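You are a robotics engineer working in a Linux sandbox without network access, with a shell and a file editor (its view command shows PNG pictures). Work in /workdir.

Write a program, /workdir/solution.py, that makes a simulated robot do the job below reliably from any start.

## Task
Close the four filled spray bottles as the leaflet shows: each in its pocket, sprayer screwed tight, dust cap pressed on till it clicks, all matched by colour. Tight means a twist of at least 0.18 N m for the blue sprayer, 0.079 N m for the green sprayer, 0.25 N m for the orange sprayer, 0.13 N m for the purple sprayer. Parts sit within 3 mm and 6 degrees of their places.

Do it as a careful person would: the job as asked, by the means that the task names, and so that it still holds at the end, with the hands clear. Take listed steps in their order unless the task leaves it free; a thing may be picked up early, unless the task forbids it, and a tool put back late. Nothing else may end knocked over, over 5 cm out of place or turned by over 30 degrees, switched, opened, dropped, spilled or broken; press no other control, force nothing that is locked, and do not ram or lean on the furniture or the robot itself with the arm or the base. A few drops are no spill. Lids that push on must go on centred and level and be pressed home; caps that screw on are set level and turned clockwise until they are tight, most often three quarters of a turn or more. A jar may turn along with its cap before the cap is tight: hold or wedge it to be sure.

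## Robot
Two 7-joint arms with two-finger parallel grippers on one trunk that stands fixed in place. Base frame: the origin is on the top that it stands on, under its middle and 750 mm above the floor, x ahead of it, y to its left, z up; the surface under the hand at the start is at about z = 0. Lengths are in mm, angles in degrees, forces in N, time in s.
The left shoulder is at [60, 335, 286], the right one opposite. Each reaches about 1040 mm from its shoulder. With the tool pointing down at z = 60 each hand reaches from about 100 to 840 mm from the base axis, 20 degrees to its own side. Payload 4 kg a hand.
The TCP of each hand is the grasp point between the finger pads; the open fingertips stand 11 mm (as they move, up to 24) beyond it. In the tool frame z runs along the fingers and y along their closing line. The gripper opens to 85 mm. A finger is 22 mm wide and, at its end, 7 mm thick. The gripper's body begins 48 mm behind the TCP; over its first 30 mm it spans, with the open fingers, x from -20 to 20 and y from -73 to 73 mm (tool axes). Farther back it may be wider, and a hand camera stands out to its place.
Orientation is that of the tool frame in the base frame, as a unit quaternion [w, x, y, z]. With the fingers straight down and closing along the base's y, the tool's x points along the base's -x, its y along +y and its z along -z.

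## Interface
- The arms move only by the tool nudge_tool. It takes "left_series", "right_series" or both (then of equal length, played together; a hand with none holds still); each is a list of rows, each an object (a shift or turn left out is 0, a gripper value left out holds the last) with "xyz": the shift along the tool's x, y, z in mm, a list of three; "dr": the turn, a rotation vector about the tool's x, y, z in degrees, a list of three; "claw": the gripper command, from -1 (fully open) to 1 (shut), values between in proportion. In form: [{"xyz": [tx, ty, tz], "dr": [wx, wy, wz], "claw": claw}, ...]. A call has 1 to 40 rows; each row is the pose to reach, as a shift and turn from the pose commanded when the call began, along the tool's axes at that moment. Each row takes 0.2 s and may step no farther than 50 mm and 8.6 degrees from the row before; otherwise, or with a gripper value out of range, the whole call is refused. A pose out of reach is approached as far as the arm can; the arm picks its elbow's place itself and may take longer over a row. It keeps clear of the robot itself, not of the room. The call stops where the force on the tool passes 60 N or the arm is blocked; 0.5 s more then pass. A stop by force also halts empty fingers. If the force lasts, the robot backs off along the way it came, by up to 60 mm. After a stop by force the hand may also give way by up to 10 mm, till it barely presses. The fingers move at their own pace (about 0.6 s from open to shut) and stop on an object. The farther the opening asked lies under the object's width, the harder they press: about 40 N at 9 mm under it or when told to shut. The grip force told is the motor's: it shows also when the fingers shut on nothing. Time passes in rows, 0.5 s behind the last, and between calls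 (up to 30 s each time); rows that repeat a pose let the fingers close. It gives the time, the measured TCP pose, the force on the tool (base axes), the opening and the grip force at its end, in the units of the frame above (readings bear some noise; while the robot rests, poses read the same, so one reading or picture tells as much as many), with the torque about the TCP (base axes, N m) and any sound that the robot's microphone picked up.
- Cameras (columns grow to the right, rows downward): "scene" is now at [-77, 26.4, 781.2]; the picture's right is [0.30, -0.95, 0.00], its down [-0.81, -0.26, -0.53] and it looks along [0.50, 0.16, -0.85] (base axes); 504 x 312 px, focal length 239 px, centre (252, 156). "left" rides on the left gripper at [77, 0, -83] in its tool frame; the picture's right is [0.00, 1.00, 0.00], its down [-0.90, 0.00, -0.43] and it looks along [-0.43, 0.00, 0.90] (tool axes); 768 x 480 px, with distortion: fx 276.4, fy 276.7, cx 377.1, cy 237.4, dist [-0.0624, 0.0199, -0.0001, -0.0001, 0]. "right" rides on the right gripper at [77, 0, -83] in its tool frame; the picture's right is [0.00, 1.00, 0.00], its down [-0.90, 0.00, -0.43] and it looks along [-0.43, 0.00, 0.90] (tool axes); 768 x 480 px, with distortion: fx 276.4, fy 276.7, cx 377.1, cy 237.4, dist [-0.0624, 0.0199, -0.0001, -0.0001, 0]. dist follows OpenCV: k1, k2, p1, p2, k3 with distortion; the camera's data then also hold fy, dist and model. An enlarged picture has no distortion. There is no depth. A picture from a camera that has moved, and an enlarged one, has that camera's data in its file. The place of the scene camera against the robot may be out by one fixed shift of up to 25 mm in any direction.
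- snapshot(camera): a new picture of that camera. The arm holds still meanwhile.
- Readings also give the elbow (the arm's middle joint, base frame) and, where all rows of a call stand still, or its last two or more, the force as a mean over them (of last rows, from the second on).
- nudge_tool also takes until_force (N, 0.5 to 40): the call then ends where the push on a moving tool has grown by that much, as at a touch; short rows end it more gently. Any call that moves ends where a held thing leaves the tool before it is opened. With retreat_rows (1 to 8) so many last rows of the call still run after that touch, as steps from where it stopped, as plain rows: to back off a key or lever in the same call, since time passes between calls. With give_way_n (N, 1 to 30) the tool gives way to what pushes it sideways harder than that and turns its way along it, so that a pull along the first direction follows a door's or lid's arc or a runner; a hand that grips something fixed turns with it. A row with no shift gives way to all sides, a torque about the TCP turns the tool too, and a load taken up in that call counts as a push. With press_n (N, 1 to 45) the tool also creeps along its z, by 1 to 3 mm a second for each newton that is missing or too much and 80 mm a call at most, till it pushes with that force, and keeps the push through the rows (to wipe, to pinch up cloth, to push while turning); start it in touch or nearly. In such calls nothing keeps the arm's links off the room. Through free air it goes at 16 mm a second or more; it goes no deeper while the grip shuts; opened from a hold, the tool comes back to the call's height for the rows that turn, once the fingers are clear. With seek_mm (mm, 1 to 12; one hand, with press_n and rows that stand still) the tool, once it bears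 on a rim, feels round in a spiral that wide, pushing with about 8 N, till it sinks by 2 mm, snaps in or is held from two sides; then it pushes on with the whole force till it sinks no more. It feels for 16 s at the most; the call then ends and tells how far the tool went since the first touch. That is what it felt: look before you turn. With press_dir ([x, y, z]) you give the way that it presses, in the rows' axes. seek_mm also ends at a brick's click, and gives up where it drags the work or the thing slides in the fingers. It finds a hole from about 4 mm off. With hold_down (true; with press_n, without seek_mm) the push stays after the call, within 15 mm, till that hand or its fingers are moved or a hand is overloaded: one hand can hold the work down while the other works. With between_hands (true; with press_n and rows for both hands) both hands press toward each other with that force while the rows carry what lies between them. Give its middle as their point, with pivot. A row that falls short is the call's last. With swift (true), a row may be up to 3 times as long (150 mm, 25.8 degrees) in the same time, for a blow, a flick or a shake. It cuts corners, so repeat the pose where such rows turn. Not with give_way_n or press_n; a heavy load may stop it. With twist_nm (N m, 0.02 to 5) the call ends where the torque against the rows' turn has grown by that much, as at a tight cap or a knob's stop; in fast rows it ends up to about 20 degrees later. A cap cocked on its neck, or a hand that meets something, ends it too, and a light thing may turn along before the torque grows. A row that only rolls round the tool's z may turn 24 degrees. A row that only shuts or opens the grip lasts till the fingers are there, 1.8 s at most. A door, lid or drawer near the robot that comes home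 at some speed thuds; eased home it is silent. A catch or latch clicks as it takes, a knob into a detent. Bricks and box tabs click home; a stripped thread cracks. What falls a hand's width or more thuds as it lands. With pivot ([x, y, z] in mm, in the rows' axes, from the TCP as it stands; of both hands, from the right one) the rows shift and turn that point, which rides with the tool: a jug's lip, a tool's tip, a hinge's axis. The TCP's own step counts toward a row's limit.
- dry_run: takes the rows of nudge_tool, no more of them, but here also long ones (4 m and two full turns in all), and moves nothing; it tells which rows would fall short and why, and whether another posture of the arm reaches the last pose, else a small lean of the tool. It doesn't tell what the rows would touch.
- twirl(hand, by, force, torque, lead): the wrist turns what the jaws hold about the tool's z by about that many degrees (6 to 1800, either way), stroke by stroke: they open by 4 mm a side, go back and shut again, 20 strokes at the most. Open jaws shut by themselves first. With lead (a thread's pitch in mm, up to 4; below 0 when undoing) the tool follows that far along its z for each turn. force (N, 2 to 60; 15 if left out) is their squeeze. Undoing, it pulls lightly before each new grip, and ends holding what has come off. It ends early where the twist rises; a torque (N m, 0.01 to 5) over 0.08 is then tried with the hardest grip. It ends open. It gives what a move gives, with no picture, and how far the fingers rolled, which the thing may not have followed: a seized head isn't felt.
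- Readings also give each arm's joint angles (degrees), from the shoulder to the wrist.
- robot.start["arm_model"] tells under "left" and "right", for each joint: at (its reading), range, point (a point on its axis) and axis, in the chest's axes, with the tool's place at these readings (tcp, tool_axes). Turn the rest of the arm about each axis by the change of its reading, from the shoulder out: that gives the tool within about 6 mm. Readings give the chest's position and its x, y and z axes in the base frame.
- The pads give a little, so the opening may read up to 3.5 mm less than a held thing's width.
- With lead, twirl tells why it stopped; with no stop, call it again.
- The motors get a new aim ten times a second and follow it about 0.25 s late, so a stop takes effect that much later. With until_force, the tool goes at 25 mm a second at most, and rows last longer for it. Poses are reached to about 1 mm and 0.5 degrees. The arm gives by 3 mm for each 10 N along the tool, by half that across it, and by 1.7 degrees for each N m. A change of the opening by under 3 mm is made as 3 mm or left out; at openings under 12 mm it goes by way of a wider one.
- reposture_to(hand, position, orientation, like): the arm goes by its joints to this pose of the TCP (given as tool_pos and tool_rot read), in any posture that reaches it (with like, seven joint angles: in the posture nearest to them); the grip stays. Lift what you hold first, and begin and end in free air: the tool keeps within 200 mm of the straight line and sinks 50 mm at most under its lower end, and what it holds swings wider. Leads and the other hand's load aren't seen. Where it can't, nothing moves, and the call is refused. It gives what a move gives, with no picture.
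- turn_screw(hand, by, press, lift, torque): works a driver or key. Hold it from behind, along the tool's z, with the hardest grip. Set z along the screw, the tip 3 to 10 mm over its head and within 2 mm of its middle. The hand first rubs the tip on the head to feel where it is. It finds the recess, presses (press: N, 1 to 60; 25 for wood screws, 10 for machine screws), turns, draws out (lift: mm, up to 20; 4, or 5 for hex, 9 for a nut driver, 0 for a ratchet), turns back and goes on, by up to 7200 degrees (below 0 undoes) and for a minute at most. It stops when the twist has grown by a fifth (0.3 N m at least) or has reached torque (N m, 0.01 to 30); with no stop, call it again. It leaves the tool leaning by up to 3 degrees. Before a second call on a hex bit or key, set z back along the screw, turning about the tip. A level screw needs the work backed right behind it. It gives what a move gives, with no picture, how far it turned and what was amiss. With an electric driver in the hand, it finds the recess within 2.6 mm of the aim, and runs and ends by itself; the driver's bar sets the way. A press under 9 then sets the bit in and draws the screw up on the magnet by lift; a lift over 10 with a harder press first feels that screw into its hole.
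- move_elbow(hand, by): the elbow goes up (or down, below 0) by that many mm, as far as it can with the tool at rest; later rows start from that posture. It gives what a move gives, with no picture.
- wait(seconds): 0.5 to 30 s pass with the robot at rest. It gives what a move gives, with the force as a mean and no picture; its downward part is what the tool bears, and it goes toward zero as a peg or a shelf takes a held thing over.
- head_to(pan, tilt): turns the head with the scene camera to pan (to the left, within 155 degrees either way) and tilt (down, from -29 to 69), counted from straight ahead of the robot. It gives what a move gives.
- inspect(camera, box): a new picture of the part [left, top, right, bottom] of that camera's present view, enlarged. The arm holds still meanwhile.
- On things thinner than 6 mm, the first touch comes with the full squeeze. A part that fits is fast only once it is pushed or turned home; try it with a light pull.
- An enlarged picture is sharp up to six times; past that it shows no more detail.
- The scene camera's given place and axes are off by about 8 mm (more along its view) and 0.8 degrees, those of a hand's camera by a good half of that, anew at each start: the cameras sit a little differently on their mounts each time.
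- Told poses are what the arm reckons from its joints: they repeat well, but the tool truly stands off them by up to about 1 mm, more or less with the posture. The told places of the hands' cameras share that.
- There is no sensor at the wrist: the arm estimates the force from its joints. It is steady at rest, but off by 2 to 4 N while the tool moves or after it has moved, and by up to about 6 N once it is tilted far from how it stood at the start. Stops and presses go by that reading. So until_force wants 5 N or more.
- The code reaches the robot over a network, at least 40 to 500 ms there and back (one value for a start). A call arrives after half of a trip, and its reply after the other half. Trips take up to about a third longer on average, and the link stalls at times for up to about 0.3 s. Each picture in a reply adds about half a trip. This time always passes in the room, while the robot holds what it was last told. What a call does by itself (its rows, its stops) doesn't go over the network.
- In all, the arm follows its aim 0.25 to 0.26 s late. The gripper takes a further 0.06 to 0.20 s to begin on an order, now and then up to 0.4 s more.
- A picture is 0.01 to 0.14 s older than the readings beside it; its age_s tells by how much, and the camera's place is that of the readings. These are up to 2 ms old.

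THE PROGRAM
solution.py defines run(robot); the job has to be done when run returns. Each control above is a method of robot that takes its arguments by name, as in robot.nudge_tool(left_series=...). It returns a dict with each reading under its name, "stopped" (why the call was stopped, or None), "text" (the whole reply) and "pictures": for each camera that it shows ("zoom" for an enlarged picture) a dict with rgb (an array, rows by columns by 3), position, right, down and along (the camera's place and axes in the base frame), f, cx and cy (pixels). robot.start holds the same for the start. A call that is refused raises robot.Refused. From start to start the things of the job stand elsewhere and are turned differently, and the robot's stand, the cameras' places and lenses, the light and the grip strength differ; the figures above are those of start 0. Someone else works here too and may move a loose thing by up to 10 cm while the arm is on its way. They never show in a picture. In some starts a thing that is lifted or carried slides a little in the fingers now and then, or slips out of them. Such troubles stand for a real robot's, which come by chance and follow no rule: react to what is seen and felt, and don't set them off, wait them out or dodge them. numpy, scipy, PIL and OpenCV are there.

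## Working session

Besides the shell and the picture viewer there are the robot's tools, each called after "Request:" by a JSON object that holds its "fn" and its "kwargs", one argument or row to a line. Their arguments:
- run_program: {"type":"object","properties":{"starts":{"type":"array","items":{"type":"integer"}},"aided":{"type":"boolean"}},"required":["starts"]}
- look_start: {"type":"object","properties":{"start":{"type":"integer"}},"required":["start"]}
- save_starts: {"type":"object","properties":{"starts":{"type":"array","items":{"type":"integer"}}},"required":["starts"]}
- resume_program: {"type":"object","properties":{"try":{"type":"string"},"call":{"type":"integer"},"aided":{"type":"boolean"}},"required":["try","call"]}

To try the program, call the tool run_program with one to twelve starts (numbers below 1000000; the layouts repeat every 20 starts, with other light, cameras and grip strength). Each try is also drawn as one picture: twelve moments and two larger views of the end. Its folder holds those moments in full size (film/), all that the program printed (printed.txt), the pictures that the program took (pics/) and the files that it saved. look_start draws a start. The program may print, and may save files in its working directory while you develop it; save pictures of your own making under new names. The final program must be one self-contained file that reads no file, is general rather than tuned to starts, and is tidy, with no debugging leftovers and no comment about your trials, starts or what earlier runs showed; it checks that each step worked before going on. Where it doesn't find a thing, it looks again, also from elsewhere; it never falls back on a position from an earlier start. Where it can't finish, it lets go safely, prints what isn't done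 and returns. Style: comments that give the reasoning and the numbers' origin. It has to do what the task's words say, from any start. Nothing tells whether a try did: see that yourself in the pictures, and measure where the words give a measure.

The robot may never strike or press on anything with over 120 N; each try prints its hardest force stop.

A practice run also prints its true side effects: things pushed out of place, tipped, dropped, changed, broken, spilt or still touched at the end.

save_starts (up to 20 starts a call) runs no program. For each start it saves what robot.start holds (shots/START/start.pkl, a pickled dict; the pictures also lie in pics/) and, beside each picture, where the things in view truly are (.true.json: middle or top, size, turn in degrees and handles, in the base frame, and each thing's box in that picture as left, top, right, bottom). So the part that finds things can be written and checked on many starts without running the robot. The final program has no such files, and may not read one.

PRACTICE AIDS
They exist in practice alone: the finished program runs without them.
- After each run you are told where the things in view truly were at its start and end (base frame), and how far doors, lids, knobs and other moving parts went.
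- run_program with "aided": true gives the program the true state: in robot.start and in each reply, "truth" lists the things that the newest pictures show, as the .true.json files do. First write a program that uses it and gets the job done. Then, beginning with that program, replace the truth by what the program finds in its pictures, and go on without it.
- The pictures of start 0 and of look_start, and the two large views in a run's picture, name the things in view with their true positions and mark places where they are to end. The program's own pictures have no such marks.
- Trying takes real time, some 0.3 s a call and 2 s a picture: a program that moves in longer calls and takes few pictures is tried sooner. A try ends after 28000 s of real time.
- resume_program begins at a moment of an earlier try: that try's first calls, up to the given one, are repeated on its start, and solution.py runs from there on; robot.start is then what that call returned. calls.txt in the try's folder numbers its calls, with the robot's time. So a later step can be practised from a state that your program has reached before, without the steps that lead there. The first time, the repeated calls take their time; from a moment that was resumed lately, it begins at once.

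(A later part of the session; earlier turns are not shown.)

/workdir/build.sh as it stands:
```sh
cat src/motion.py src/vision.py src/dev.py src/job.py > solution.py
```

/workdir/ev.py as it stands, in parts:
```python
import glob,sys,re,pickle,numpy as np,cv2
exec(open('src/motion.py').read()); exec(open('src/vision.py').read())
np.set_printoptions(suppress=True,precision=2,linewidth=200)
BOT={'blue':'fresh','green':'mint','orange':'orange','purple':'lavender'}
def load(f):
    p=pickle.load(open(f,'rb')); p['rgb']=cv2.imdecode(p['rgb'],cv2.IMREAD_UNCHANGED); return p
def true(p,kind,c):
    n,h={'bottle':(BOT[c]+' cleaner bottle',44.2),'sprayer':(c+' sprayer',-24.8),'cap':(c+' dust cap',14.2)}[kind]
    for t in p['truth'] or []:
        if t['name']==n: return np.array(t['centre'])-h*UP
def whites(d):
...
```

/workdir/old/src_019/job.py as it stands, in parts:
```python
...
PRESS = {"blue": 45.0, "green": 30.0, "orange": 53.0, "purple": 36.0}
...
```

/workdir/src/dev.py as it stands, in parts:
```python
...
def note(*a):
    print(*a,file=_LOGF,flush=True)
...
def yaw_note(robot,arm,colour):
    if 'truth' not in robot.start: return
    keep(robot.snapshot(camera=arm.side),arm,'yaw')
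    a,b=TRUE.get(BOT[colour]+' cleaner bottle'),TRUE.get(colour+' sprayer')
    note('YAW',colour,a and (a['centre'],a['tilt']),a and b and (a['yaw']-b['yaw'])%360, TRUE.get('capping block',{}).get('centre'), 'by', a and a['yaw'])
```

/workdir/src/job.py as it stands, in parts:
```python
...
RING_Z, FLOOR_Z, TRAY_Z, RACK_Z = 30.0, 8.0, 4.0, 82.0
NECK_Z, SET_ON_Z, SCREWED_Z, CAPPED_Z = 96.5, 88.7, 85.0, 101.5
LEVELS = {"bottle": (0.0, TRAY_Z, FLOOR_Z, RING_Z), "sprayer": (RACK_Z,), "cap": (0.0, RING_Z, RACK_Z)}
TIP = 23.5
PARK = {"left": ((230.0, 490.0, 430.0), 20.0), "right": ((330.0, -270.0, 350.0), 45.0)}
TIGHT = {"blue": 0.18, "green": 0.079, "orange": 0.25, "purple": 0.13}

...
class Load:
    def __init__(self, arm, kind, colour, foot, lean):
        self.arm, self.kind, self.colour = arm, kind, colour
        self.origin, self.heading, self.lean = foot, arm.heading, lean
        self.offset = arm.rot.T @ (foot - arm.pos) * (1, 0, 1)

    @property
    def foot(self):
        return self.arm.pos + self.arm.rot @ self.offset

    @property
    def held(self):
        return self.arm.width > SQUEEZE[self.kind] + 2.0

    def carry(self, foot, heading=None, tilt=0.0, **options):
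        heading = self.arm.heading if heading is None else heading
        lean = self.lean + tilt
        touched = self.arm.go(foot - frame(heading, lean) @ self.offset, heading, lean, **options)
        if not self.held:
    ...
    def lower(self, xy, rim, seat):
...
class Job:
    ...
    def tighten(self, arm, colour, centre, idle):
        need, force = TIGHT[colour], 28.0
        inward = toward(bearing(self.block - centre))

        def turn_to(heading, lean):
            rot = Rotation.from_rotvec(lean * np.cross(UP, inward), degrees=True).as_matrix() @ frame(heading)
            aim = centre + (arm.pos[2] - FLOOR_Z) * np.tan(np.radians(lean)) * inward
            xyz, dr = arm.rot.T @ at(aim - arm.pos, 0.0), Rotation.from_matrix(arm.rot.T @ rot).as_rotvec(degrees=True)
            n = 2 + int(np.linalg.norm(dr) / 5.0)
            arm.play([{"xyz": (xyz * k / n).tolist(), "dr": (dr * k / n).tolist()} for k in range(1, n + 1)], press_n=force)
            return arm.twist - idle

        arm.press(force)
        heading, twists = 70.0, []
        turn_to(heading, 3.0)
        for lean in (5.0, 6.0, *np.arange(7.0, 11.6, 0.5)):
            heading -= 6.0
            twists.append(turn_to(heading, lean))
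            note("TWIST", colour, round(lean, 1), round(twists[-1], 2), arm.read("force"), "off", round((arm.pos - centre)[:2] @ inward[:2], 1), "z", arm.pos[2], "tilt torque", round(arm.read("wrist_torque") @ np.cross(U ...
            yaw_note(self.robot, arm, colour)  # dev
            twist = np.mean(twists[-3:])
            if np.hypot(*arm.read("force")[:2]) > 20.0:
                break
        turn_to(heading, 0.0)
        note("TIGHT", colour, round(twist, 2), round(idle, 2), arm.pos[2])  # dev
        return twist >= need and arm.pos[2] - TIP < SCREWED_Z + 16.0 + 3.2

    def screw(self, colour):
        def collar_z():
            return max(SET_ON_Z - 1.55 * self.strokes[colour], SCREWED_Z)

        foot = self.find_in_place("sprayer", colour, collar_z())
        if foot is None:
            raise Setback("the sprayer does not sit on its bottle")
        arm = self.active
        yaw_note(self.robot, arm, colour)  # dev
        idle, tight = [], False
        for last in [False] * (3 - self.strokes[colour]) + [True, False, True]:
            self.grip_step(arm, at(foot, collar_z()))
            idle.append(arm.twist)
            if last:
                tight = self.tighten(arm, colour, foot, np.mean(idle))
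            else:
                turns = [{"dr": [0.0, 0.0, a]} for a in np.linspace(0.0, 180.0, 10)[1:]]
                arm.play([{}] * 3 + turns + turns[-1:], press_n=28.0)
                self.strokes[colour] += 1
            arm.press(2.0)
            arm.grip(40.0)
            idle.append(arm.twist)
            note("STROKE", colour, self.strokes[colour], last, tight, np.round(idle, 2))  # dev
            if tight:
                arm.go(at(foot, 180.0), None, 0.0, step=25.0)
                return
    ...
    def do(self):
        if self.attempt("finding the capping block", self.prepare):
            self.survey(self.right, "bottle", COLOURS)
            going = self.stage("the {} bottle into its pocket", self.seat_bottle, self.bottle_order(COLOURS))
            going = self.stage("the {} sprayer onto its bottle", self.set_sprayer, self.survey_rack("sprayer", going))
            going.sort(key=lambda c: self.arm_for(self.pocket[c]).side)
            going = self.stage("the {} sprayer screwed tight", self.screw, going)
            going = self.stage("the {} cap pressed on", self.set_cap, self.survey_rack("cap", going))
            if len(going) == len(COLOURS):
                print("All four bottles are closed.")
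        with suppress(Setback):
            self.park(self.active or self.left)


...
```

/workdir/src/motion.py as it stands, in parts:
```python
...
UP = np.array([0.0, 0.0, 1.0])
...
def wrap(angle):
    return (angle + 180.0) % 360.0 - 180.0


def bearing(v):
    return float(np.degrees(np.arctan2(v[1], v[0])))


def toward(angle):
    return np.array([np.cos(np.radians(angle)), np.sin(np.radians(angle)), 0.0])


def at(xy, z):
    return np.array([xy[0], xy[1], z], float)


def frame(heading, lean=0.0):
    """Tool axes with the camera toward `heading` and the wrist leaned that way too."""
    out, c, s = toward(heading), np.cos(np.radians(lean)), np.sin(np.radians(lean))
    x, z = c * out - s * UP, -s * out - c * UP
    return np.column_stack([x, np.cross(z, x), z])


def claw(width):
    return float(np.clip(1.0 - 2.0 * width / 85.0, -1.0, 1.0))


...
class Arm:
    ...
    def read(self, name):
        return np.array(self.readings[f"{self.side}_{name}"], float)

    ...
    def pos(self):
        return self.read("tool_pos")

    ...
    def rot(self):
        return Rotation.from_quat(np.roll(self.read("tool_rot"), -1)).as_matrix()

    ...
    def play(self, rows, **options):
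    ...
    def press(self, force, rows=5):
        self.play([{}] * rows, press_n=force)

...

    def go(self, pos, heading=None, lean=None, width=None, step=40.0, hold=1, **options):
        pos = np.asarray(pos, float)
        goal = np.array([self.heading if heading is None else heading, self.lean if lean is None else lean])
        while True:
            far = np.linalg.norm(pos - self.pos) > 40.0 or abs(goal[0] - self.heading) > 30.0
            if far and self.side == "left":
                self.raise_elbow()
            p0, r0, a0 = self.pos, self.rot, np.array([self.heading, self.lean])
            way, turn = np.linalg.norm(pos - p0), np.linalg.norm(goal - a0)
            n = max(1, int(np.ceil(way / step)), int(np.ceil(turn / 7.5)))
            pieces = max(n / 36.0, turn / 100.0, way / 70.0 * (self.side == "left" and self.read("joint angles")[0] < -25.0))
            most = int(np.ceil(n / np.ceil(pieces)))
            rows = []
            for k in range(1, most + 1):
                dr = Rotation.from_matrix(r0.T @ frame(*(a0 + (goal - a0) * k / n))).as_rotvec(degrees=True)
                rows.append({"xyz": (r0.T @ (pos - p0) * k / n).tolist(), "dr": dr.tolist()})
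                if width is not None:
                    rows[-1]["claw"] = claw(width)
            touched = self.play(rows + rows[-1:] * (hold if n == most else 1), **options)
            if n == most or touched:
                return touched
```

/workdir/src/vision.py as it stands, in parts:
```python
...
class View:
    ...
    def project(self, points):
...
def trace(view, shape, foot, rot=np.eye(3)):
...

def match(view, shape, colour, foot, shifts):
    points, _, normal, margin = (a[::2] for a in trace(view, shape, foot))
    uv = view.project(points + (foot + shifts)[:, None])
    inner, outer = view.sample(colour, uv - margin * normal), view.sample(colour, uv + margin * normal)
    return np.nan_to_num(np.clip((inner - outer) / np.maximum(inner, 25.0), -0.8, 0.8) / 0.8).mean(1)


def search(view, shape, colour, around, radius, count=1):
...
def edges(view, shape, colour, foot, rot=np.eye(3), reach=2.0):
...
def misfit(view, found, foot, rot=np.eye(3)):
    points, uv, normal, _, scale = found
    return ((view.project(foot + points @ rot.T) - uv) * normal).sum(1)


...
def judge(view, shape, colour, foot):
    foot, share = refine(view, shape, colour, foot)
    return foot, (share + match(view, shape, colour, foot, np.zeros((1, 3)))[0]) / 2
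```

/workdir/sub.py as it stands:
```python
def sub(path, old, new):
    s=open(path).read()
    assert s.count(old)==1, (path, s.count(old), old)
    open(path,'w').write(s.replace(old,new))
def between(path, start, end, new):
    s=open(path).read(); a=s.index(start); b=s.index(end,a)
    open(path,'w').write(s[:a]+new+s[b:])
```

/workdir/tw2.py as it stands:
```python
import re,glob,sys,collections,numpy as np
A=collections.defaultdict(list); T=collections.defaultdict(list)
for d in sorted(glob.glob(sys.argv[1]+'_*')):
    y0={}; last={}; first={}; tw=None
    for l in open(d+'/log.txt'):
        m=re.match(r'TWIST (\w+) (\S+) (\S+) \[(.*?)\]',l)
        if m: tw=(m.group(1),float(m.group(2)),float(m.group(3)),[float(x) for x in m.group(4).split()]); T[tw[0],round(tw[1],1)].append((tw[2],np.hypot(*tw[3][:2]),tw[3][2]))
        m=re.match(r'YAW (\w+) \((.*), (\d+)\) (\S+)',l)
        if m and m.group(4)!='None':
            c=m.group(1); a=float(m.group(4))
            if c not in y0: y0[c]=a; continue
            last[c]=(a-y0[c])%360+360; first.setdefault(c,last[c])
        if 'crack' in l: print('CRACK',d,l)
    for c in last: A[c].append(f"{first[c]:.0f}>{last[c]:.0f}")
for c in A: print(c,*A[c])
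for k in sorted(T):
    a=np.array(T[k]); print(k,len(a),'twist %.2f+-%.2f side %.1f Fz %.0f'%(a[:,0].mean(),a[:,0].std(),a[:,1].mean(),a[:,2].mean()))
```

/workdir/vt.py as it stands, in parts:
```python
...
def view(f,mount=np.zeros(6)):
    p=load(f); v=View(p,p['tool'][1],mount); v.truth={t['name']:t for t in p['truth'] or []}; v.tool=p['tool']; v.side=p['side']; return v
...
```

```bash
cd /workdir/runs; python3 ../tw2.py 025 | awk 'NR<=4 || /orange|green/'; for d in 025_*; do echo "$d: $(grep SETBACK $d/log.txt | sed 's/SETBACK the //; s/stopped in row//; s/the commanded.*//; s/screwed tight//; s/the arm was//;s/ hand//;s/a move was refused.*/REF/' | uniq -c | tr -s ' ' | tr '\n' '|' | cut -c1-330)"; done; grep -h "^TIGHT" 025_*/log.txt | sort | awk '{a[$2]=a[$2]" "$3} END{for(k in a)print k,a[k]}'; grep -l crack 025_*/log.txt; grep -ho "heard[^']*" 025_*/log.txt | sort | uniq -c
```

```text
green 450>451 450>450 451>451 450>450 450>449 450>450 450>450 450>450
purple 450>451 451>452 450>451 450>452 451>452 450>451 450>450 451>452
blue 440>450 440>450 441>450 439>450 439>450 440>451 440>450 439>450
orange 435>450 435>450 435>449 436>451 435>451 435>450 435>450 434>449
('green', 5.0) 8 twist 0.17+-0.10 side 4.0 Fz 28
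('green', 6.0) 8 twist 0.24+-0.10 side 6.1 Fz 28
('green', 7.0) 8 twist 0.24+-0.07 side 6.8 Fz 30
('green', 7.5) 8 twist 0.33+-0.11 side 7.9 Fz 29
('green', 8.0) 8 twist 0.39+-0.10 side 9.9 Fz 30
('green', 8.5) 8 twist 0.39+-0.10 side 12.1 Fz 30
('green', 9.0) 8 twist 0.44+-0.06 side 15.1 Fz 30
('green', 9.5) 7 twist 0.44+-0.08 side 17.0 Fz 31
('green', 10.0) 5 twist 0.53+-0.10 side 19.3 Fz 32
('green', 10.5) 3 twist 0.51+-0.04 side 18.9 Fz 31
('green', 11.0) 2 twist 0.36+-0.06 side 21.6 Fz 32
('green', 11.5) 1 twist 0.24+-0.00 side 21.3 Fz 32
('orange', 5.0) 9 twist 0.11+-0.09 side 3.8 Fz 27
('orange', 6.0) 9 twist 0.12+-0.05 side 4.5 Fz 28
('orange', 7.0) 9 twist 0.20+-0.12 side 5.7 Fz 29
('orange', 7.5) 9 twist 0.24+-0.05 side 7.2 Fz 29
('orange', 8.0) 9 twist 0.29+-0.07 side 8.7 Fz 29
('orange', 8.5) 9 twist 0.28+-0.04 side 10.0 Fz 29
('orange', 9.0) 9 twist 0.33+-0.12 side 11.7 Fz 29
('orange', 9.5) 9 twist 0.46+-0.18 side 13.4 Fz 30
('orange', 10.0) 9 twist 0.41+-0.08 side 16.2 Fz 30
('orange', 10.5) 6 twist 0.31+-0.10 side 16.7 Fz 30
('orange', 11.0) 4 twist 0.36+-0.10 side 15.7 Fz 30
('orange', 11.5) 4 twist 0.32+-0.14 side 17.4 Fz 31
025_start60: 
025_start61: 
025_start63: 
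025_start65: 
025_start67:  1 blue sprayer onto its bottle the collar would not go over the neck|
025_start69:  1 orange sprayer 3 (right): blocked; | 3 orange sprayer REF| 4 purple cap pressed on REF| 4 green cap pressed on REF| 4 blue cap pressed on REF|
025_start73:  1 orange bottle into its pocket 5 (right): the held thing left the tool; | 1 orange bottle into its pocket 4 (right): the held thing left the tool; | 1 blue sprayer it did not get tight|
025_start78:  1 orange sprayer 3 (right): blocked; | 3 orange sprayer REF| 4 purple cap pressed on REF| 4 green cap pressed on REF| 4 blue cap pressed on REF|
orange  0.23 0.3 0.31 0.34 0.35 0.5 0.53
purple  0.24 0.25 0.3 0.32 0.35 0.36 0.4 0.42
green  0.34 0.36 0.37 0.42 0.47 0.49 0.51 0.55
blue  0.13 0.16 0.26 0.29 0.3 0.32 0.32 0.33 0.38 0.58
     24 heard: snap
```

```bash
cd /workdir/runs; for s in 69 78; do grep -m1 -B9 -A3 "SETBACK.*refused" 025_start$s/log.txt | cut -c1-230; echo; done
```

```text
TWIST orange 9.5 0.23 [-12.8   9.3  29.5] off 17.9 z 126.6 tilt torque 0.41
YAW orange ([269.0, 304.0, 54.0], 10) 228.0 None by -106.0
  [732] r n3 {'press_n': 28.0} [279.6, 294.4, 126.3] h16 l4 j [67, 54, 2, 55, -12, 67, -46] F [-13.1, 11.9, 29.6] Tz 0.25 w 16.4 44.9 ey -20 
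TWIST orange 10.0 0.28 [-13.1  11.9  29.6] off 18.7 z 126.3 tilt torque 0.47
YAW orange ([269.0, 304.0, 54.0], 11) 228.0 None by -106.0
  [734] r n3 {'press_n': 28.0} [279.5, 294.3, 126.5] h11 l5 j [67, 54, 3, 56, -13, 67, -50] F [-0.5, 0.8, 1.0] Tz 0.13 w 16.4 44.9 ey -19 ['stopped in row 3 (right hand): the arm was blocked; the commanded pose is now the measured
SETBACK the orange sprayer screwed tight stopped in row 3 (right hand): the arm was blocked; the commanded pose is now the measured one
  [735] r n1  [279.7, 293.9, 126.4] h11 l5 j [67, 54, 3, 56, -13, 66, -50] F [0.3, -0.9, -0.9] Tz -0.11 w 30.4 0.1 ey -20 
PIC 105 setback
SETBACK the orange sprayer screwed tight a move was refused: row 1 steps farther than a row can; nothing moved
  [737] r n1  [279.3, 293.8, 125.5] h11 l5 j [67, 54, 3, 56, -13, 66, -50] F [0.4, -1.1, -0.2] Tz -0.08 w 44.5 0.0 ey -20 
PIC 106 setback
SETBACK the orange sprayer screwed tight a move was refused: row 1 steps farther than a row can; nothing moved

TWIST orange 10.0 0.46 [-6.3 13.7 30.8] off 18.4 z 125.9 tilt torque 0.66
YAW orange ([206.0, 302.0, 54.0], 10) 229.0 None by -114.0
  [760] r n3 {'press_n': 28.0} [212.8, 291.7, 126.0] h11 l6 j [73, 50, 4, 63, -14, 63, -55] F [-8.6, 16.2, 29.6] Tz 0.24 w 16.7 37.6 ey -21 
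TWIST orange 10.5 0.35 [-8.6 16.2 29.6] off 18.3 z 126.0 tilt torque 0.78
YAW orange ([206.0, 302.0, 54.0], 10) 228.0 None by -115.0
  [763] r n3 {'press_n': 28.0} [212.4, 292.2, 126.6] h5 l7 j [74, 50, 5, 63, -16, 63, -59] F [0.5, 3.2, -0.9] Tz 0.01 w 16.4 37.7 ey -21 ['stopped in row 3 (right hand): the arm was blocked; the commanded pose is now the measured 
SETBACK the orange sprayer screwed tight stopped in row 3 (right hand): the arm was blocked; the commanded pose is now the measured one
  [764] r n1  [213.3, 290.7, 125.8] h5 l7 j [73, 50, 5, 64, -16, 62, -59] F [0.7, 1.1, 0.1] Tz -0.12 w 30.4 0.0 ey -23 
PIC 105 setback
SETBACK the orange sprayer screwed tight a move was refused: row 1 steps farther than a row can; nothing moved
  [766] r n1  [213.4, 290.8, 126.0] h5 l7 j [73, 50, 5, 64, -16, 62, -59] F [0.5, 1.2, 0.2] Tz -0.12 w 44.5 0.1 ey -23 
PIC 106 setback
SETBACK the orange sprayer screwed tight a move was refused: row 1 steps farther than a row can; nothing moved
```

```bash
cd /workdir/runs; cat > ../tw3.py <<'E'
import re,glob,sys,collections,numpy as np
for col in sys.argv[2:]:
  for d in sorted(glob.glob(sys.argv[1]+'_*')):
    y0=None; tw=None; out=[]; side=''; b0=None
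    for l in open(d+'/log.txt'):
        m=re.search(r'\] ([lr]) n.* w (\S+) (\S+)',l)
        if m: side=m.group(1); gf=m.group(3)
        m=re.match(r'TWIST (\w+) (\S+) (\S+) \[(.*?)\]',l)
        if m and m.group(1)==col: tw=(float(m.group(2)),float(m.group(3)),np.hypot(*[float(x) for x in m.group(4).split()][:2]),side,gf)
        m=re.match(r'YAW (\w+) \((.*), (\d+)\) (\S+) .* by (\S+)',l)
        if m and m.group(1)==col and m.group(4)!='None':
            a=float(m.group(4))
            if y0 is None: y0=a; continue
            if tw: out.append((f"{tw[3]}{tw[4]} " if not out else '')+f"{tw[0]:g}:F{tw[2]:.0f}/{tw[1]*100:.0f}/{(a-y0)%360-90:.0f}/{'-' if b0 is None else round((b0-float(m.group(5))+180)%360-180)}"); tw=None; b0=float(m.group(5))
        if l.startswith('TIGHT '+col) or l.startswith('SETBACK the '+col+' sprayer sc'): break
    print(d[-2:],col[:2],' '.join(out))
E
python3 ../tw3.py 025 orange blue; grep -h "^TIGHT blue\|^STROKE blue" 025_start73/log.txt | cut -c1-200
```

```text
60 or r35.3 5:F6/19/-15/- 6:F6/22/-14/4 7:F8/25/-14/4 7.5:F8/31/-11/2 8:F11/37/-8/1 8.5:F12/36/-6/1 9:F14/42/-2/1 9.5:F18/62/0/0 10:F21/53/0/0
61 or r34.7 5:F3/5/-15/- 6:F3/6/-15/5 7:F4/29/-14/4 7.5:F4/21/-11/2 8:F6/18/-9/2 8.5:F8/24/-6/2 9:F9/34/-4/2 9.5:F11/41/1/1 10:F13/40/0/2 10.5:F15/34/0/2 11:F16/34/0/1 11.5:F18/22/0/0
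63 or r36.7 5:F3/21/-15/- 6:F5/11/-15/6 7:F5/36/-13/4 7.5:F6/26/-12/4 8:F7/28/-8/2 8.5:F9/27/-5/2 9:F11/47/-1/2 9.5:F12/70/0/2 10:F13/49/0/2 10.5:F17/49/0/1 11:F19/45/-1/1 11.5:F21/55/-1/0
65 or r38.3 5:F3/14/-14/- 6:F5/10/-15/6 7:F5/17/-14/5 7.5:F5/20/-10/2 8:F9/31/-7/2 8.5:F9/27/-4/2 9:F11/36/0/1 9.5:F11/53/-1/3 10:F14/45/-1/2 10.5:F15/19/-1/2 11:F14/20/0/1 11.5:F15/29/0/2
67 or r38.9 5:F3/9/-15/- 6:F4/4/-15/6 7:F6/9/-13/4 7.5:F8/19/-9/2 8:F10/36/-6/2 8.5:F13/30/-3/1 9:F15/29/0/2 9.5:F16/37/0/2 10:F20/35/1/1
69 or r44.1 5:F4/17/-15/- 6:F5/14/-14/4 7:F8/9/-11/2 7.5:F9/25/-8/2 8:F12/35/-6/1 8.5:F12/25/-6/2 9:F14/12/-2/1 9.5:F16/23/0/2 10:F18/28/0/0
73 or r43.8 5:F2/-11/-15/- 6:F4/14/-15/5 7:F8/26/-13/4 7.5:F10/19/-10/2 8:F10/24/-7/1 8.5:F12/28/-4/2 9:F13/37/0/1 9.5:F16/54/0/3 10:F20/32/0/2 10.5:F23/20/0/2
78 or r37.7 5:F4/12/-16/- 6:F5/19/-16/5 7:F5/34/-15/5 7.5:F7/33/-12/2 8:F7/21/-9/2 8.5:F9/23/-6/1 9:F11/43/-2/1 9.5:F12/59/-1/2 10:F15/46/0/0 10.5:F18/35/-1/1
60 bl r34.8 5:F5/4/-10/- 6:F7/15/-10/5 7:F8/24/-8/2 7.5:F7/24/-5/1 8:F10/22/-2/2 8.5:F12/23/0/1 9:F11/17/0/1 9.5:F12/23/0/1 10:F15/11/0/1 10.5:F15/25/0/1 11:F16/32/0/1 11.5:F20/20/0/1
61 bl r34.6 5:F5/2/-10/- 6:F4/12/-11/5 7:F6/9/-9/4 7.5:F5/32/-4/1 8:F6/40/0/1 8.5:F8/24/0/1 9:F10/27/0/1 9.5:F11/31/0/1 10:F9/44/0/1 10.5:F11/30/0/1 11:F14/30/0/0 11.5:F15/35/0/1
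63 bl r37.1 5:F8/19/-9/- 6:F7/9/-9/4 7:F7/26/-5/2 7.5:F5/34/0/1 8:F9/51/0/1 8.5:F8/39/0/1 9:F7/36/0/1 9.5:F10/31/1/0 10:F10/34/0/1 10.5:F10/39/1/1 11:F11/36/0/1 11.5:F15/23/0/0
65 bl r38.4 5:F7/11/-11/- 6:F8/23/-10/4 7:F9/32/-7/2 7.5:F9/31/-3/2 8:F10/22/0/1 8.5:F10/30/0/1 9:F12/30/0/2 9.5:F14/24/0/1 10:F12/30/0/2 10.5:F13/28/0/1 11:F14/40/0/1 11.5:F16/23/0/2
67 bl l38.6 5:F7/13/-11/- 6:F10/14/-10/4 7:F10/25/-5/1 7.5:F10/3/-2/2 8:F9/31/0/1 8.5:F9/22/0/2 9:F11/18/0/1 9.5:F11/18/0/1 10:F12/25/0/1 10.5:F14/29/0/2 11:F13/41/0/1 11.5:F17/27/0/0
69 bl l44.7 5:F4/8/-10/- 6:F5/-7/-11/6 7:F7/17/-6/1 7.5:F8/19/-1/1 8:F7/28/1/2 8.5:F11/34/1/1 9:F12/8/1/1 9.5:F11/6/0/2 10:F13/20/1/0 10.5:F18/33/0/2 11:F20/46/1/1 11.5:F23/35/1/1
73 bl l44.5 5:F6/-5/-10/- 6:F5/-2/-9/5 7:F6/11/-6/2 7.5:F8/28/-1/1 8:F9/40/0/2 8.5:F10/41/0/2 9:F11/23/0/1 9.5:F13/13/-1/2 10:F13/31/0/1 10.5:F17/12/-1/2 11:F18/8/0/1 11.5:F20/18/0/2
78 bl r37.7 5:F8/6/-11/- 6:F8/26/-11/5 7:F10/28/-6/1 7.5:F10/13/-1/1 8:F11/18/0/1 8.5:F15/27/0/1 9:F12/21/0/1 9.5:F16/31/0/1 10:F15/32/0/1 10.5:F14/26/0/1 11:F17/34/1/0 11.5:F21/28/0/1
STROKE blue 1 False False [-0.01  0.03]
STROKE blue 2 False False [-0.01  0.03 -0.03 -0.14]
STROKE blue 3 False False [-0.01  0.03 -0.03 -0.14 -0.05 -0.04]
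TIGHT blue 0.13 -0.02 125.6
STROKE blue 3 True False [-0.01  0.03 -0.03 -0.14 -0.05 -0.04  0.09 -0.02]
STROKE blue 4 False False [-0.01  0.03 -0.03 -0.14 -0.05 -0.04  0.09 -0.02 -0.1   0.  ]
TIGHT blue 0.16 -0.01 125.2
STROKE blue 4 True False [-0.01  0.03 -0.03 -0.14 -0.05 -0.04  0.09 -0.02 -0.1   0.    0.15  0.17]
TIGHT blue 0.58 -0.03 125.8
STROKE blue 4 True True [-0.03  0.08]
```

View /workdir/runs/025_start63/film.png

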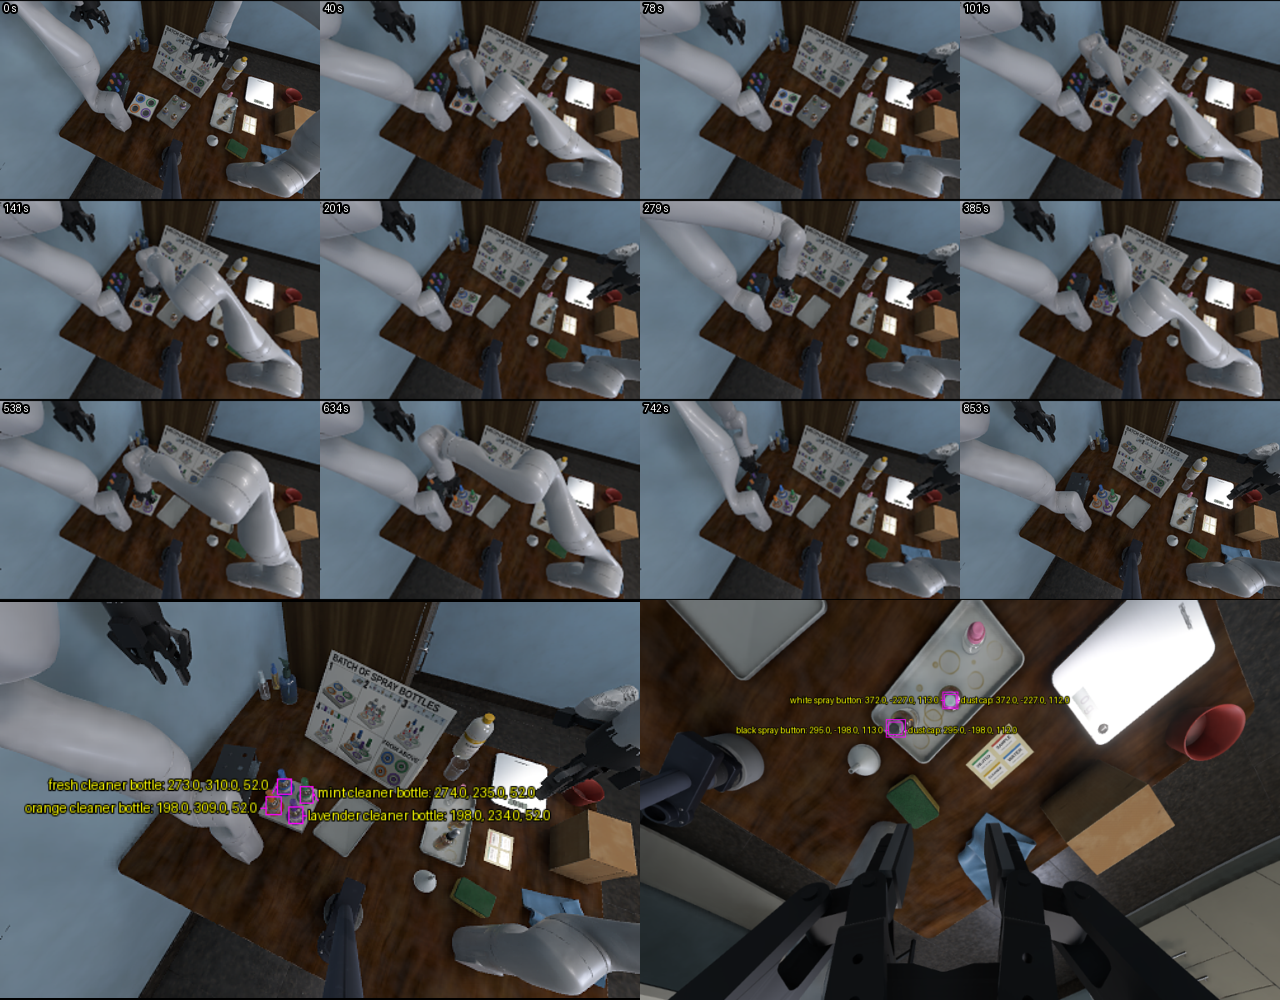

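```bash
cd /workdir/runs; grep -E "^(HOOK|HOP sprayer|SETBACK|INHAND sprayer|FIND (sprayer|bottle) blue|RING blue|RELOC)" 025_start67/log.txt | sed -n '/INHAND sprayer blue/,/INHAND sprayer orange/p' | cut -c1-170; echo; grep -h "^HOOK" 02[45]_*/log.txt | awk '{k=$3" "($NF<-5.5?"ok":"fail"); a[k]++} END{for(k in a)print k,a[k]}'; grep -hc "^HOP sprayer" 02[45]_*/log.txt | paste -sd' '; echo; grep -B4 -A22 "SETBACK the orange bottle" 025_start73/log.txt | grep -v "^FIND" | cut -c1-150 | head -50
```

```text
INHAND sprayer blue False 0.0 0.92 [-0.7  0.1 -0. ] err [-1.  -0.2  0.2]
INHAND sprayer blue True (np.float64(0.3), np.float64(0.0), np.float64(1.0)) 1.0 [-0.2 -0.3 -0. ] err [-1.1  0.2 -0.2]
RING blue [339.3 308.6  30. ] 0.79 [0.1 0.1 0. ]
INHAND sprayer blue True (np.float64(-0.3), np.float64(0.0), np.float64(0.96)) 0.96 [ 0.2  0.1 -0. ] err [-0.3  0.5 -0.5]
FIND bottle blue [339.6 309.2   8. ] 0.94 err [-0.4  1.2  0.2]
HOP sprayer blue [-0.75  0.1   0.01] 95.8
HOOK blue 0.0 95.8 [2.7 0.4 0.1] [-0.9 -0.1  0.1] [-2.7  0.6 -0.9] -0.9
HOOK blue 1.2 95.8 [ 2.2 -0.5  0.7] [-0.7  0.   1.2] [-1.   0.1  1.3] 0.8
HOOK blue -1.2 95.8 [ 2.6 -0.2  0.3] [-1.2 -0.   0.9] [-0.7  0.2  0.4] -0.6
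SETBACK the blue sprayer onto its bottle the collar would not go over the neck
FIND sprayer blue
FIND sprayer blue
FIND sprayer blue
FIND sprayer blue [310.9 440.8  82. ] 0.99 err [-0.1  0.8  0.2]
FIND sprayer blue [310.6 441.3  82. ] 1.0 err [-0.4  1.3  0.2]
RELOCATED sprayer blue [310.73 441.06  82.  ] [-0.3  1.1  0.2]
FIND sprayer blue [311.1 440.8  82. ] 1.0 err [0.1 0.8 0.2]
INHAND sprayer blue False 0.0 0.92 [-0.4  0.1  0. ] err [-0.1  0.2  0.2]
INHAND sprayer blue True (np.float64(0.1), np.float64(0.0), np.float64(0.92)) 0.92 [-0.1 -0.1  0. ] err [-0.4  0.3 -0.5]
RING blue [339.2 308.9  30. ] 0.78 [0.2 0.8 0. ]
INHAND sprayer blue True (np.float64(0.3), np.float64(-2.0), np.float64(1.0)) 0.96 [-0.2  0.1 -0. ] err [-0.7  0.2 -0.3]
FIND bottle blue [338.4 307.6   8. ] 0.97 err [-0.6  0.6  0.2]
HOP sprayer blue [-0.57  0.08 -0.  ] 88.9
FIND sprayer blue [339.3 307.1  88.7] 0.95 err [ 0.3  0.1 -0.1]
INHAND sprayer orange False 0.0 0.96 [-0.7 -0.2  0.1] err [-0.5  0.1  0.2]

0.0 ok 42
1.2 fail 1
-1.2 fail 1
0.0 fail 1
4 4 4 4 4 4 4 4 4 4 4 4 4 4 4 4 5 4 4 4

  [147] r n1  [310.8, 72.7, 66.3] h90 l-0 j [60, 39, 3, 100, -3, 41, 35] F [0.7, 1.4, 0.0] Tz 0.18 w 38.4 42.7 ey -102 
PIC 17 gripped_bottle_orange
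INHAND bottle orange False 0.0 0.91 [-0.3 -0.4 -0. ] err [-0.4 -0.8  0.2]
  [150] r n5  [311.1, 72.7, 104.6] h90 l-0 j [60, 35, 3, 98, -2, 47, 34] F [0.1, 1.5, 0.3] Tz -0.02 w 27.7 0.2 ey -121 ['stopped in row 5 (right hand)
SETBACK the orange bottle into its pocket stopped in row 5 (right hand): the held thing left the tool; the commanded pose is now the measured one
  [151] r n1  [311.1, 72.7, 104.3] h90 l-0 j [60, 35, 3, 98, -2, 47, 34] F [0.3, 1.4, 0.2] Tz -0.02 w 41.7 0.0 ey -121 
  [153] r n6  [311.1, 72.6, 195.2] h90 l-0 j [60, 28, 3, 91, -1, 61, 33] F [1.0, 1.8, -0.7] Tz -0.02 w 41.7 0.1 ey -161 
PIC 18 setback
  [155] r n2  [311.2, 72.6, 194.9] h90 l0 j [60, 28, 3, 90, -2, 62, 34] F [1.1, 1.6, -0.9] Tz -0.04 w 41.7 0.0 ey -160 
  [157] r n6  [351.8, 209.2, 201.0] h90 l-0 j [63, 46, 4, 56, -3, 78, 30] F [-1.1, 1.5, 0.4] Tz 0.04 w 85.1 0.2 ey -61 
PIC 19 relocate_bottle_orange
  [164] r n2  [351.8, 209.0, 201.1] h90 l-0 j [63, 46, 4, 56, -3, 78, 30] F [-1.2, 1.5, 0.5] Tz 0.05 w 85.1 0.0 ey -61 
  [166] r n7  [281.5, 189.1, 200.0] h120 l-0 j [64, 40, -4, 70, 3, 71, 52] F [0.0, 1.1, -0.9] Tz 0.03 w 85.1 0.2 ey -92 
PIC 20 relocate_bottle_orange
RELOCATED bottle orange [303.    73.66   8.  ] [-1.   2.7  4.2]
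  [173] r n6  [303.3, 119.2, 200.3] h90 l-0 j [63, 32, 2, 83, -1, 65, 30] F [0.5, 0.8, -0.5] Tz 0.0 w 56.3 0.0 ey -133 
  [175] r n4  [303.1, 118.8, 145.2] h90 l0 j [64, 36, 4, 87, -2, 58, 30] F [0.7, 1.1, 0.8] Tz 0.0 w 56.3 0.1 ey -110 
PIC 21 hover_bottle_orange
--
  [183] r n1  [303.5, 74.0, 69.2] h90 l-0 j [60, 39, 2, 100, -2, 41, 33] F [-1.0, 0.9, 0.0] Tz 0.11 w 38.1 43.3 ey -104 
PIC 22 gripped_bottle_orange
INHAND bottle orange False 0.0 0.7 [-0.1 -0.2 -0. ] err [0.4 2.2 4.2]
  [185] r n4  [303.8, 73.7, 103.4] h90 l-0 j [60, 35, 2, 98, -2, 47, 33] F [0.3, 2.0, 0.0] Tz -0.02 w 29.7 0.2 ey -122 ['stopped in row 4 (right hand)
SETBACK the orange bottle into its pocket stopped in row 4 (right hand): the held thing left the tool; the commanded pose is now the measured one
  [186] r n1  [304.0, 73.9, 103.4] h90 l-0 j [60, 35, 2, 98, -2, 46, 33] F [0.4, 2.1, 0.2] Tz 0.0 w 43.7 0.1 ey -122 
  [189] r n6  [304.6, 73.5, 195.3] h90 l-0 j [60, 28, 2, 91, -1, 61, 32] F [0.8, 2.9, -0.4] Tz -0.13 w 43.7 0.1 ey -163 
PIC 23 setback
  [190] r n2  [304.5, 73.5, 195.0] h90 l-0 j [60, 28, 2, 91, -1, 61, 32] F [0.9, 3.0, -0.4] Tz -0.13 w 43.7 0.2 ey -163 
  [193] r n6  [350.9, 209.3, 198.9] h90 l-0 j [62, 47, 1, 56, -1, 78, 29] F [0.9, 0.4, 0.7] Tz 0.03 w 85.1 0.0 ey -63 
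PIC 24 relocate_bottle_orange
  [199] r n2  [350.9, 209.2, 199.1] h90 l-0 j [62, 46, 1, 56, -1, 78, 29] F [0.9, 0.3, 0.8] Tz 0.03 w 85.1 0.0 ey -63 
  [202] r n7  [281.5, 190.0, 201.1] h120 l0 j [64, 40, -5, 69, 3, 72, 51] F [0.4, 1.0, -0.9] Tz 0.09 w 85.1 0.0 ey -90 
PIC 25 relocate_bottle_orange
RELOCATED bottle orange [306.73  71.53   4.  ] [-0.3 -0.5  0.2]
  [209] r n6  [306.9, 115.7, 200.1] h90 l-0 j [62, 32, 2, 83, -1, 65, 30] F [0.3, 0.9, 0.4] Tz -0.01 w 56.3 0.1 ey -135 
  [211] r n4  [306.3, 117.1, 140.7] h90 l0 j [62, 36, 1, 87, -1, 56, 30] F [0.3, 1.7, 0.4] Tz 0.02 w 56.3 0.0 ey -113 
PIC 26 hover_bottle_orange
```

```bash
cd /workdir; cp -r src old/src_025; python3 - <<'E'
from sub import *
J='src/job.py'; M='src/motion.py'; V='src/vision.py'
between(M,'def frame(','def claw','''def frame(heading, lean=0.0, bank=0.0):
    """Tool axes with the camera toward `heading`, the wrist leaned that way, and one finger banked lower."""
    return Rotation.from_euler("ZYX", [heading, lean, 180.0 + bank], degrees=True).as_matrix()


def angles(rot):
    """The heading, lean and bank of tool axes."""
    return wrap(Rotation.from_matrix(rot).as_euler("ZYX", degrees=True) - (0.0, 0.0, 180.0))


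def tipping(lean):
    """The turn that tips the vertical toward the level vector `lean`, by its length in degrees."""
    return Rotation.from_rotvec(np.cross(UP, lean), degrees=True).as_matrix()


''')
sub(M,'''    @property
    def lean(self):
        return float(np.degrees(np.arcsin(-self.rot[2, 0])))

''','''    @property
    def lean(self):
        return float(angles(self.rot)[1])

''')
sub(M,'def go(self, pos, heading=None, lean=None, width=None,','def go(self, pos, heading=None, lean=None, bank=0.0, width=None,')
sub(M,'self.lean if lean is None else lean])','self.lean if lean is None else lean, bank])')
sub(M,'np.array([self.heading, self.lean])','np.array([self.heading, *angles(self.rot)[1:]])')
sub(M,'np.linalg.norm(pos - p0), np.linalg.norm(goal - a0)','np.linalg.norm(pos - p0), np.hypot(*(goal - a0)[:2]) + abs(bank - a0[2])')
sub(V,'''def match(view, shape, colour, foot, shifts):
    points, _, normal, margin = (a[::2] for a in trace(view, shape, foot))
    uv = view.project(points + (foot + shifts)[:, None])''','''def match(view, shape, colour, foot, shifts=np.zeros((1, 3)), rot=np.eye(3)):
    points, _, normal, margin = (a[::2] for a in trace(view, shape, foot, rot))
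    uv = view.project(points @ rot.T + (foot + shifts)[:, None])''')
sub(V,'match(view, shape, colour, foot, np.zeros((1, 3)))[0]','match(view, shape, colour, foot)[0]')
open(V,'a').write('''

def find_leaning(views, colour, hole):
    shifts = np.mgrid[-12:13:2, -12:13:2, :1].reshape(3, -1).T.astype(float)
    guesses = []
    for tilt in range(0, 80, 10):
        for way in np.linspace(0.0, 360.0, 1 + tilt // 2, endpoint=False):
            lean = tilt * toward(way)
            foot = hole + 0.35 * lean + 11.0 * np.sin(np.radians(tilt)) * UP
            score = sum(match(view, sprayer, colour, foot, shifts, tipping(lean)) for view in views)
            guesses.append((score.max(), np.append(foot + shifts[score.argmax()], lean[:2])))
    x = max(guesses, key=lambda guess: guess[0])[1]

    def pose(x):
        return x[:3], tipping(at(x[3:], 0.0))

    for reach in (3.0, 2.0, 1.5):
        found = [edges(view, sprayer, colour, *pose(x), reach) for view in views]
        x = x + least_squares(lambda d: np.concatenate([misfit(view, f, *pose(x + d)) for view, f in zip(views, found)] + [0.1 * d]),
                              np.zeros(5), loss="cauchy", f_scale=0.7).x
    return x[:3], at(x[3:], 0.0), np.mean([match(view, sprayer, colour, x[:3], rot=pose(x)[1]) for view in views])
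''')
between(J,'''        need, force = TIGHT[colour], 28.0''','''    def screw(''','''        need, inward = TIGHT[colour], toward(bearing(self.block - centre))

        def turn_to(heading, lean):
            aim = centre + (arm.pos[2] - FLOOR_Z) * np.tan(np.radians(lean)) * inward
            xyz = arm.rot.T @ at(aim - arm.pos, 0.0)
            dr = Rotation.from_matrix(arm.rot.T @ tipping(lean * inward) @ frame(heading)).as_rotvec(degrees=True)
            n = 2 + int(np.linalg.norm(dr) / 5.0)
            arm.play([{"xyz": (xyz * k / n).tolist(), "dr": (dr * k / n).tolist()} for k in range(1, n + 1)], press_n=PRESS)

        arm.press(PRESS)
        turn_to(85.0, 4.0)
        lean, twists = 6.0, []
        for heading in np.linspace(78.0, 1.0, 12):
            turn_to(heading, lean)
            twists.append(arm.twist - idle)
            note("TWIST", colour, round(lean, 1), round(twists[-1], 2), arm.read("force"), "off", round((arm.pos - centre)[:2] @ inward[:2], 1), "z", arm.pos[2])  # dev
            yaw_note(self.robot, arm, colour)  # dev
            side = np.hypot(*arm.read("force")[:2])
            lean = min(lean + 0.7 * (side < 11.0) - 0.4 * (side > 14.0), 7.5 + 8.0 * need)
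        turn_to(1.0, 0.0)
        twist = np.convolve(twists, np.ones(4) / 4, "valid").max()
        note("TIGHT", colour, round(twist, 2), round(idle, 2), arm.pos[2])  # dev
        return twist >= need and arm.pos[2] - TIP < SCREWED_Z + 16.0 + 3.2

''')
sub(J,'press_n=28.0)','press_n=PRESS)')
sub(J,'TIP = 23.5\n','TIP = 23.5\nPRESS = 28.0\n')
E
cat > ev4.py <<'E'
exec(open('ev.py').read().split("if __name__")[0])
import time,collections
from multiprocessing import Pool
def fr0(heading, lean=0.0):
    out, c, s = toward(heading), np.cos(np.radians(lean)), np.sin(np.radians(lean))
    x, z = c * out - s * UP, -s * out - c * UP
    return np.column_stack([x, np.cross(z, x), z])
assert np.allclose(fr0(33,12),frame(33,12)) and np.allclose(angles(frame(-133,12,-7)),(-133,12,-7))
def one(a):
    d,c,fs=a; P=[load(f) for f in fs]
    hv=load(sorted(glob.glob(d+f'/*hover_sprayer_{c}.pkl'))[0]); hole=at(true(hv,'sprayer',c),82)
    g=165/np.median(whites(d)['left'],0) if '022' in d else None
    views=[View(p,p['tool'][1],p['mount'],p['gain'] if g is None else g) for p in P]
    t0=time.time(); foot,lean,q=find_leaning(views,c,hole)
    t=[t for p in P for t in p['truth'] if t['name']==c+' sprayer']
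    if not t: return f"{d[5:]} {c} none q {q:.2f}"
    t=t[0]; e=foot-24.8*tipping(lean)[:,2]-t['centre']
    return f"{d[5:]} {c} true {t['tilt']} est {np.linalg.norm(lean):.0f} way {bearing(lean):.0f} q {q:.2f} err {e.round(1)} foot-hole {(foot-hole).round(1)} {time.time()-t0:.1f}s"
jobs=[(d,c,sorted(glob.glob(d+f'/*dropped_sprayer_{c}.pkl'))) for d in sorted(glob.glob('runs/023_*')) for c in BOT]
fs=sorted(glob.glob('runs/022_start27/*relocate_sprayer*.pkl'))
jobs+=[('runs/022_start27','purple',fs[:k]) for k in (2,3)]
with Pool(2) as P: print('\n'.join(P.map(one,[j for j in jobs if j[2]])))
E
python3 ev4.py
```

```text
023_start0 blue true 107 est 84 way 144 q 0.40 err [-29.   84.3  67. ] foot-hole [-30.8  16.   19.7] 2.2s
023_start0 green true 90 est 60 way -70 q 0.00 err [ 97.8 163.4  38.1] foot-hole [  9.3 -31.7   9.5] 2.0s
023_start0 orange true 0 est 1 way -26 q 1.00 err [-1.1  0.  -1. ] foot-hole [-2.6  2.8 -1.2] 2.1s
023_start0 purple true 129 est 78 way 74 q 0.26 err [115.4  88.9  37.3] foot-hole [32.1 21.2 15.4] 2.1s
023_start12 blue true 58 est 58 way 118 q 0.81 err [-0.4 -1.   0.3] foot-hole [-7.4 11.5  9.4] 2.2s
023_start12 green true 106 est 80 way -85 q 0.11 err [20.5 86.6 52.2] foot-hole [-10.2 -34.7  -0.5] 2.3s
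023_start12 orange true 0 est 2 way -10 q 1.00 err [-2.1 -1.4 -0.5] foot-hole [-1.5  2.5 -0.8] 1.1s
023_start12 purple true 0 est 1 way -9 q 1.00 err [-1.6 -1.3 -0.3] foot-hole [-1.3 -3.4 -0.5] 1.1s
023_start15 blue true 0 est 2 way -31 q 1.00 err [-2.7  1.1 -0.2] foot-hole [-2.2 -3.3 -0.4] 1.1s
023_start15 green true 0 est 2 way -25 q 1.00 err [-2.8  1.  -0.5] foot-hole [-5.1  3.7 -0.7] 1.1s
023_start15 orange true 106 est 66 way -62 q 0.21 err [-0.6 65.5 74.6] foot-hole [  7.8 -27.7  33.7] 1.3s
023_start15 purple true 0 est 1 way -25 q 0.98 err [-2.5  0.4 -0.3] foot-hole [-2.1  0.2 -0.5] 1.3s
023_start17 blue true 0 est 1 way -34 q 0.99 err [-0.1 -0.2  0.4] foot-hole [-0.7 -0.5  0.2] 1.1s
023_start17 green true 0 est 1 way 28 q 1.00 err [ 0.1 -0.5  0.6] foot-hole [ 4.4 -5.3  0.4] 1.1s
023_start17 orange true 0 est 1 way -29 q 1.00 err [-0.6  0.5 -0.3] foot-hole [-1.1 -0.8 -0.5] 1.3s
023_start17 purple true 0 est 1 way 5 q 0.99 err [-0.9 -0.5  0.4] foot-hole [ 3.4 -3.4  0.2] 1.9s
023_start2 blue true 0 est 1 way -26 q 1.00 err [-0.2  0.7 -0.3] foot-hole [ 4.3  0.5 -0.5] 1.9s
023_start2 green true 90 est 60 way -81 q 0.00 err [-149.1  198.5   68.1] foot-hole [ -6.8 -14.8   9.5] 1.9s
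023_start2 orange true 16 est 16 way 47 q 1.00 err [-0.3  0.7 -0.6] foot-hole [-3.7 -3.3  0.3] 1.9s
023_start2 purple true 69 est 64 way -82 q 1.00 err [-1.6 -1.1 -2.9] foot-hole [  1.7 -28.2   7.9] 1.9s
023_start4 blue true 0 est 1 way -33 q 0.99 err [-1.   1.1 -0.5] foot-hole [-1.5  3.9 -0.7] 1.3s
023_start4 green true 0 est 1 way 35 q 0.99 err [-0.3 -0.7 -0.2] foot-hole [ 4.9 -3.6 -0.4] 1.1s
023_start4 orange true 68 est 63 way -123 q 0.83 err [-1.9 -0.4 -4.2] foot-hole [-14.8 -21.1   7.9] 1.1s
023_start4 purple true 0 est 1 way 2 q 0.99 err [-0.8 -0.2 -0.4] foot-hole [-5.5  3.8 -0.6] 1.2s
023_start7 blue true 90 est 72 way 155 q 0.35 err [  87.5 -205.    71. ] foot-hole [-37.7  19.1   7.7] 1.1s
023_start7 green true 0 est 1 way -5 q 0.99 err [-0.4 -1.   0.2] foot-hole [-1.  2.  0.] 1.1s
023_start7 orange true 78 est 71 way -66 q 0.36 err [ 8.   3.7 29.3] foot-hole [  5.5 -34.8 -21.8] 1.2s
023_start7 purple true 90 est 90 way 74 q 0.17 err [ 13.2  65.6 120.8] foot-hole [24.9 11.5 49.6] 1.2s
023_start9 blue true 0 est 2 way -33 q 0.99 err [-1.6 -0.5  0.5] foot-hole [-1.  -1.8  0.3] 1.1s
023_start9 green true 90 est 70 way -50 q 0.00 err [-126.2  139.1   72.9] foot-hole [ 13.7 -10.8  10.3] 1.0s
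023_start9 orange true 41 est 40 way 82 q 0.99 err [-1.8  0.5 -4.2] foot-hole [-0.6  5.3  3.8] 1.2s
023_start9 purple true 0 est 1 way -7 q 1.00 err [-1.  -1.1 -0.3] foot-hole [-0.6 -1.2 -0.5] 1.1s
022_start27 purple true 34 est 33 way -28 q 0.99 err [ 0.5  0.1 -0.1] foot-hole [-2.6  1.6  2.6] 1.5s
022_start27 purple true 34 est 33 way -28 q 0.99 err [0.2 0.  0.2] foot-hole [-2.7  1.5  2.9] 2.1s
```

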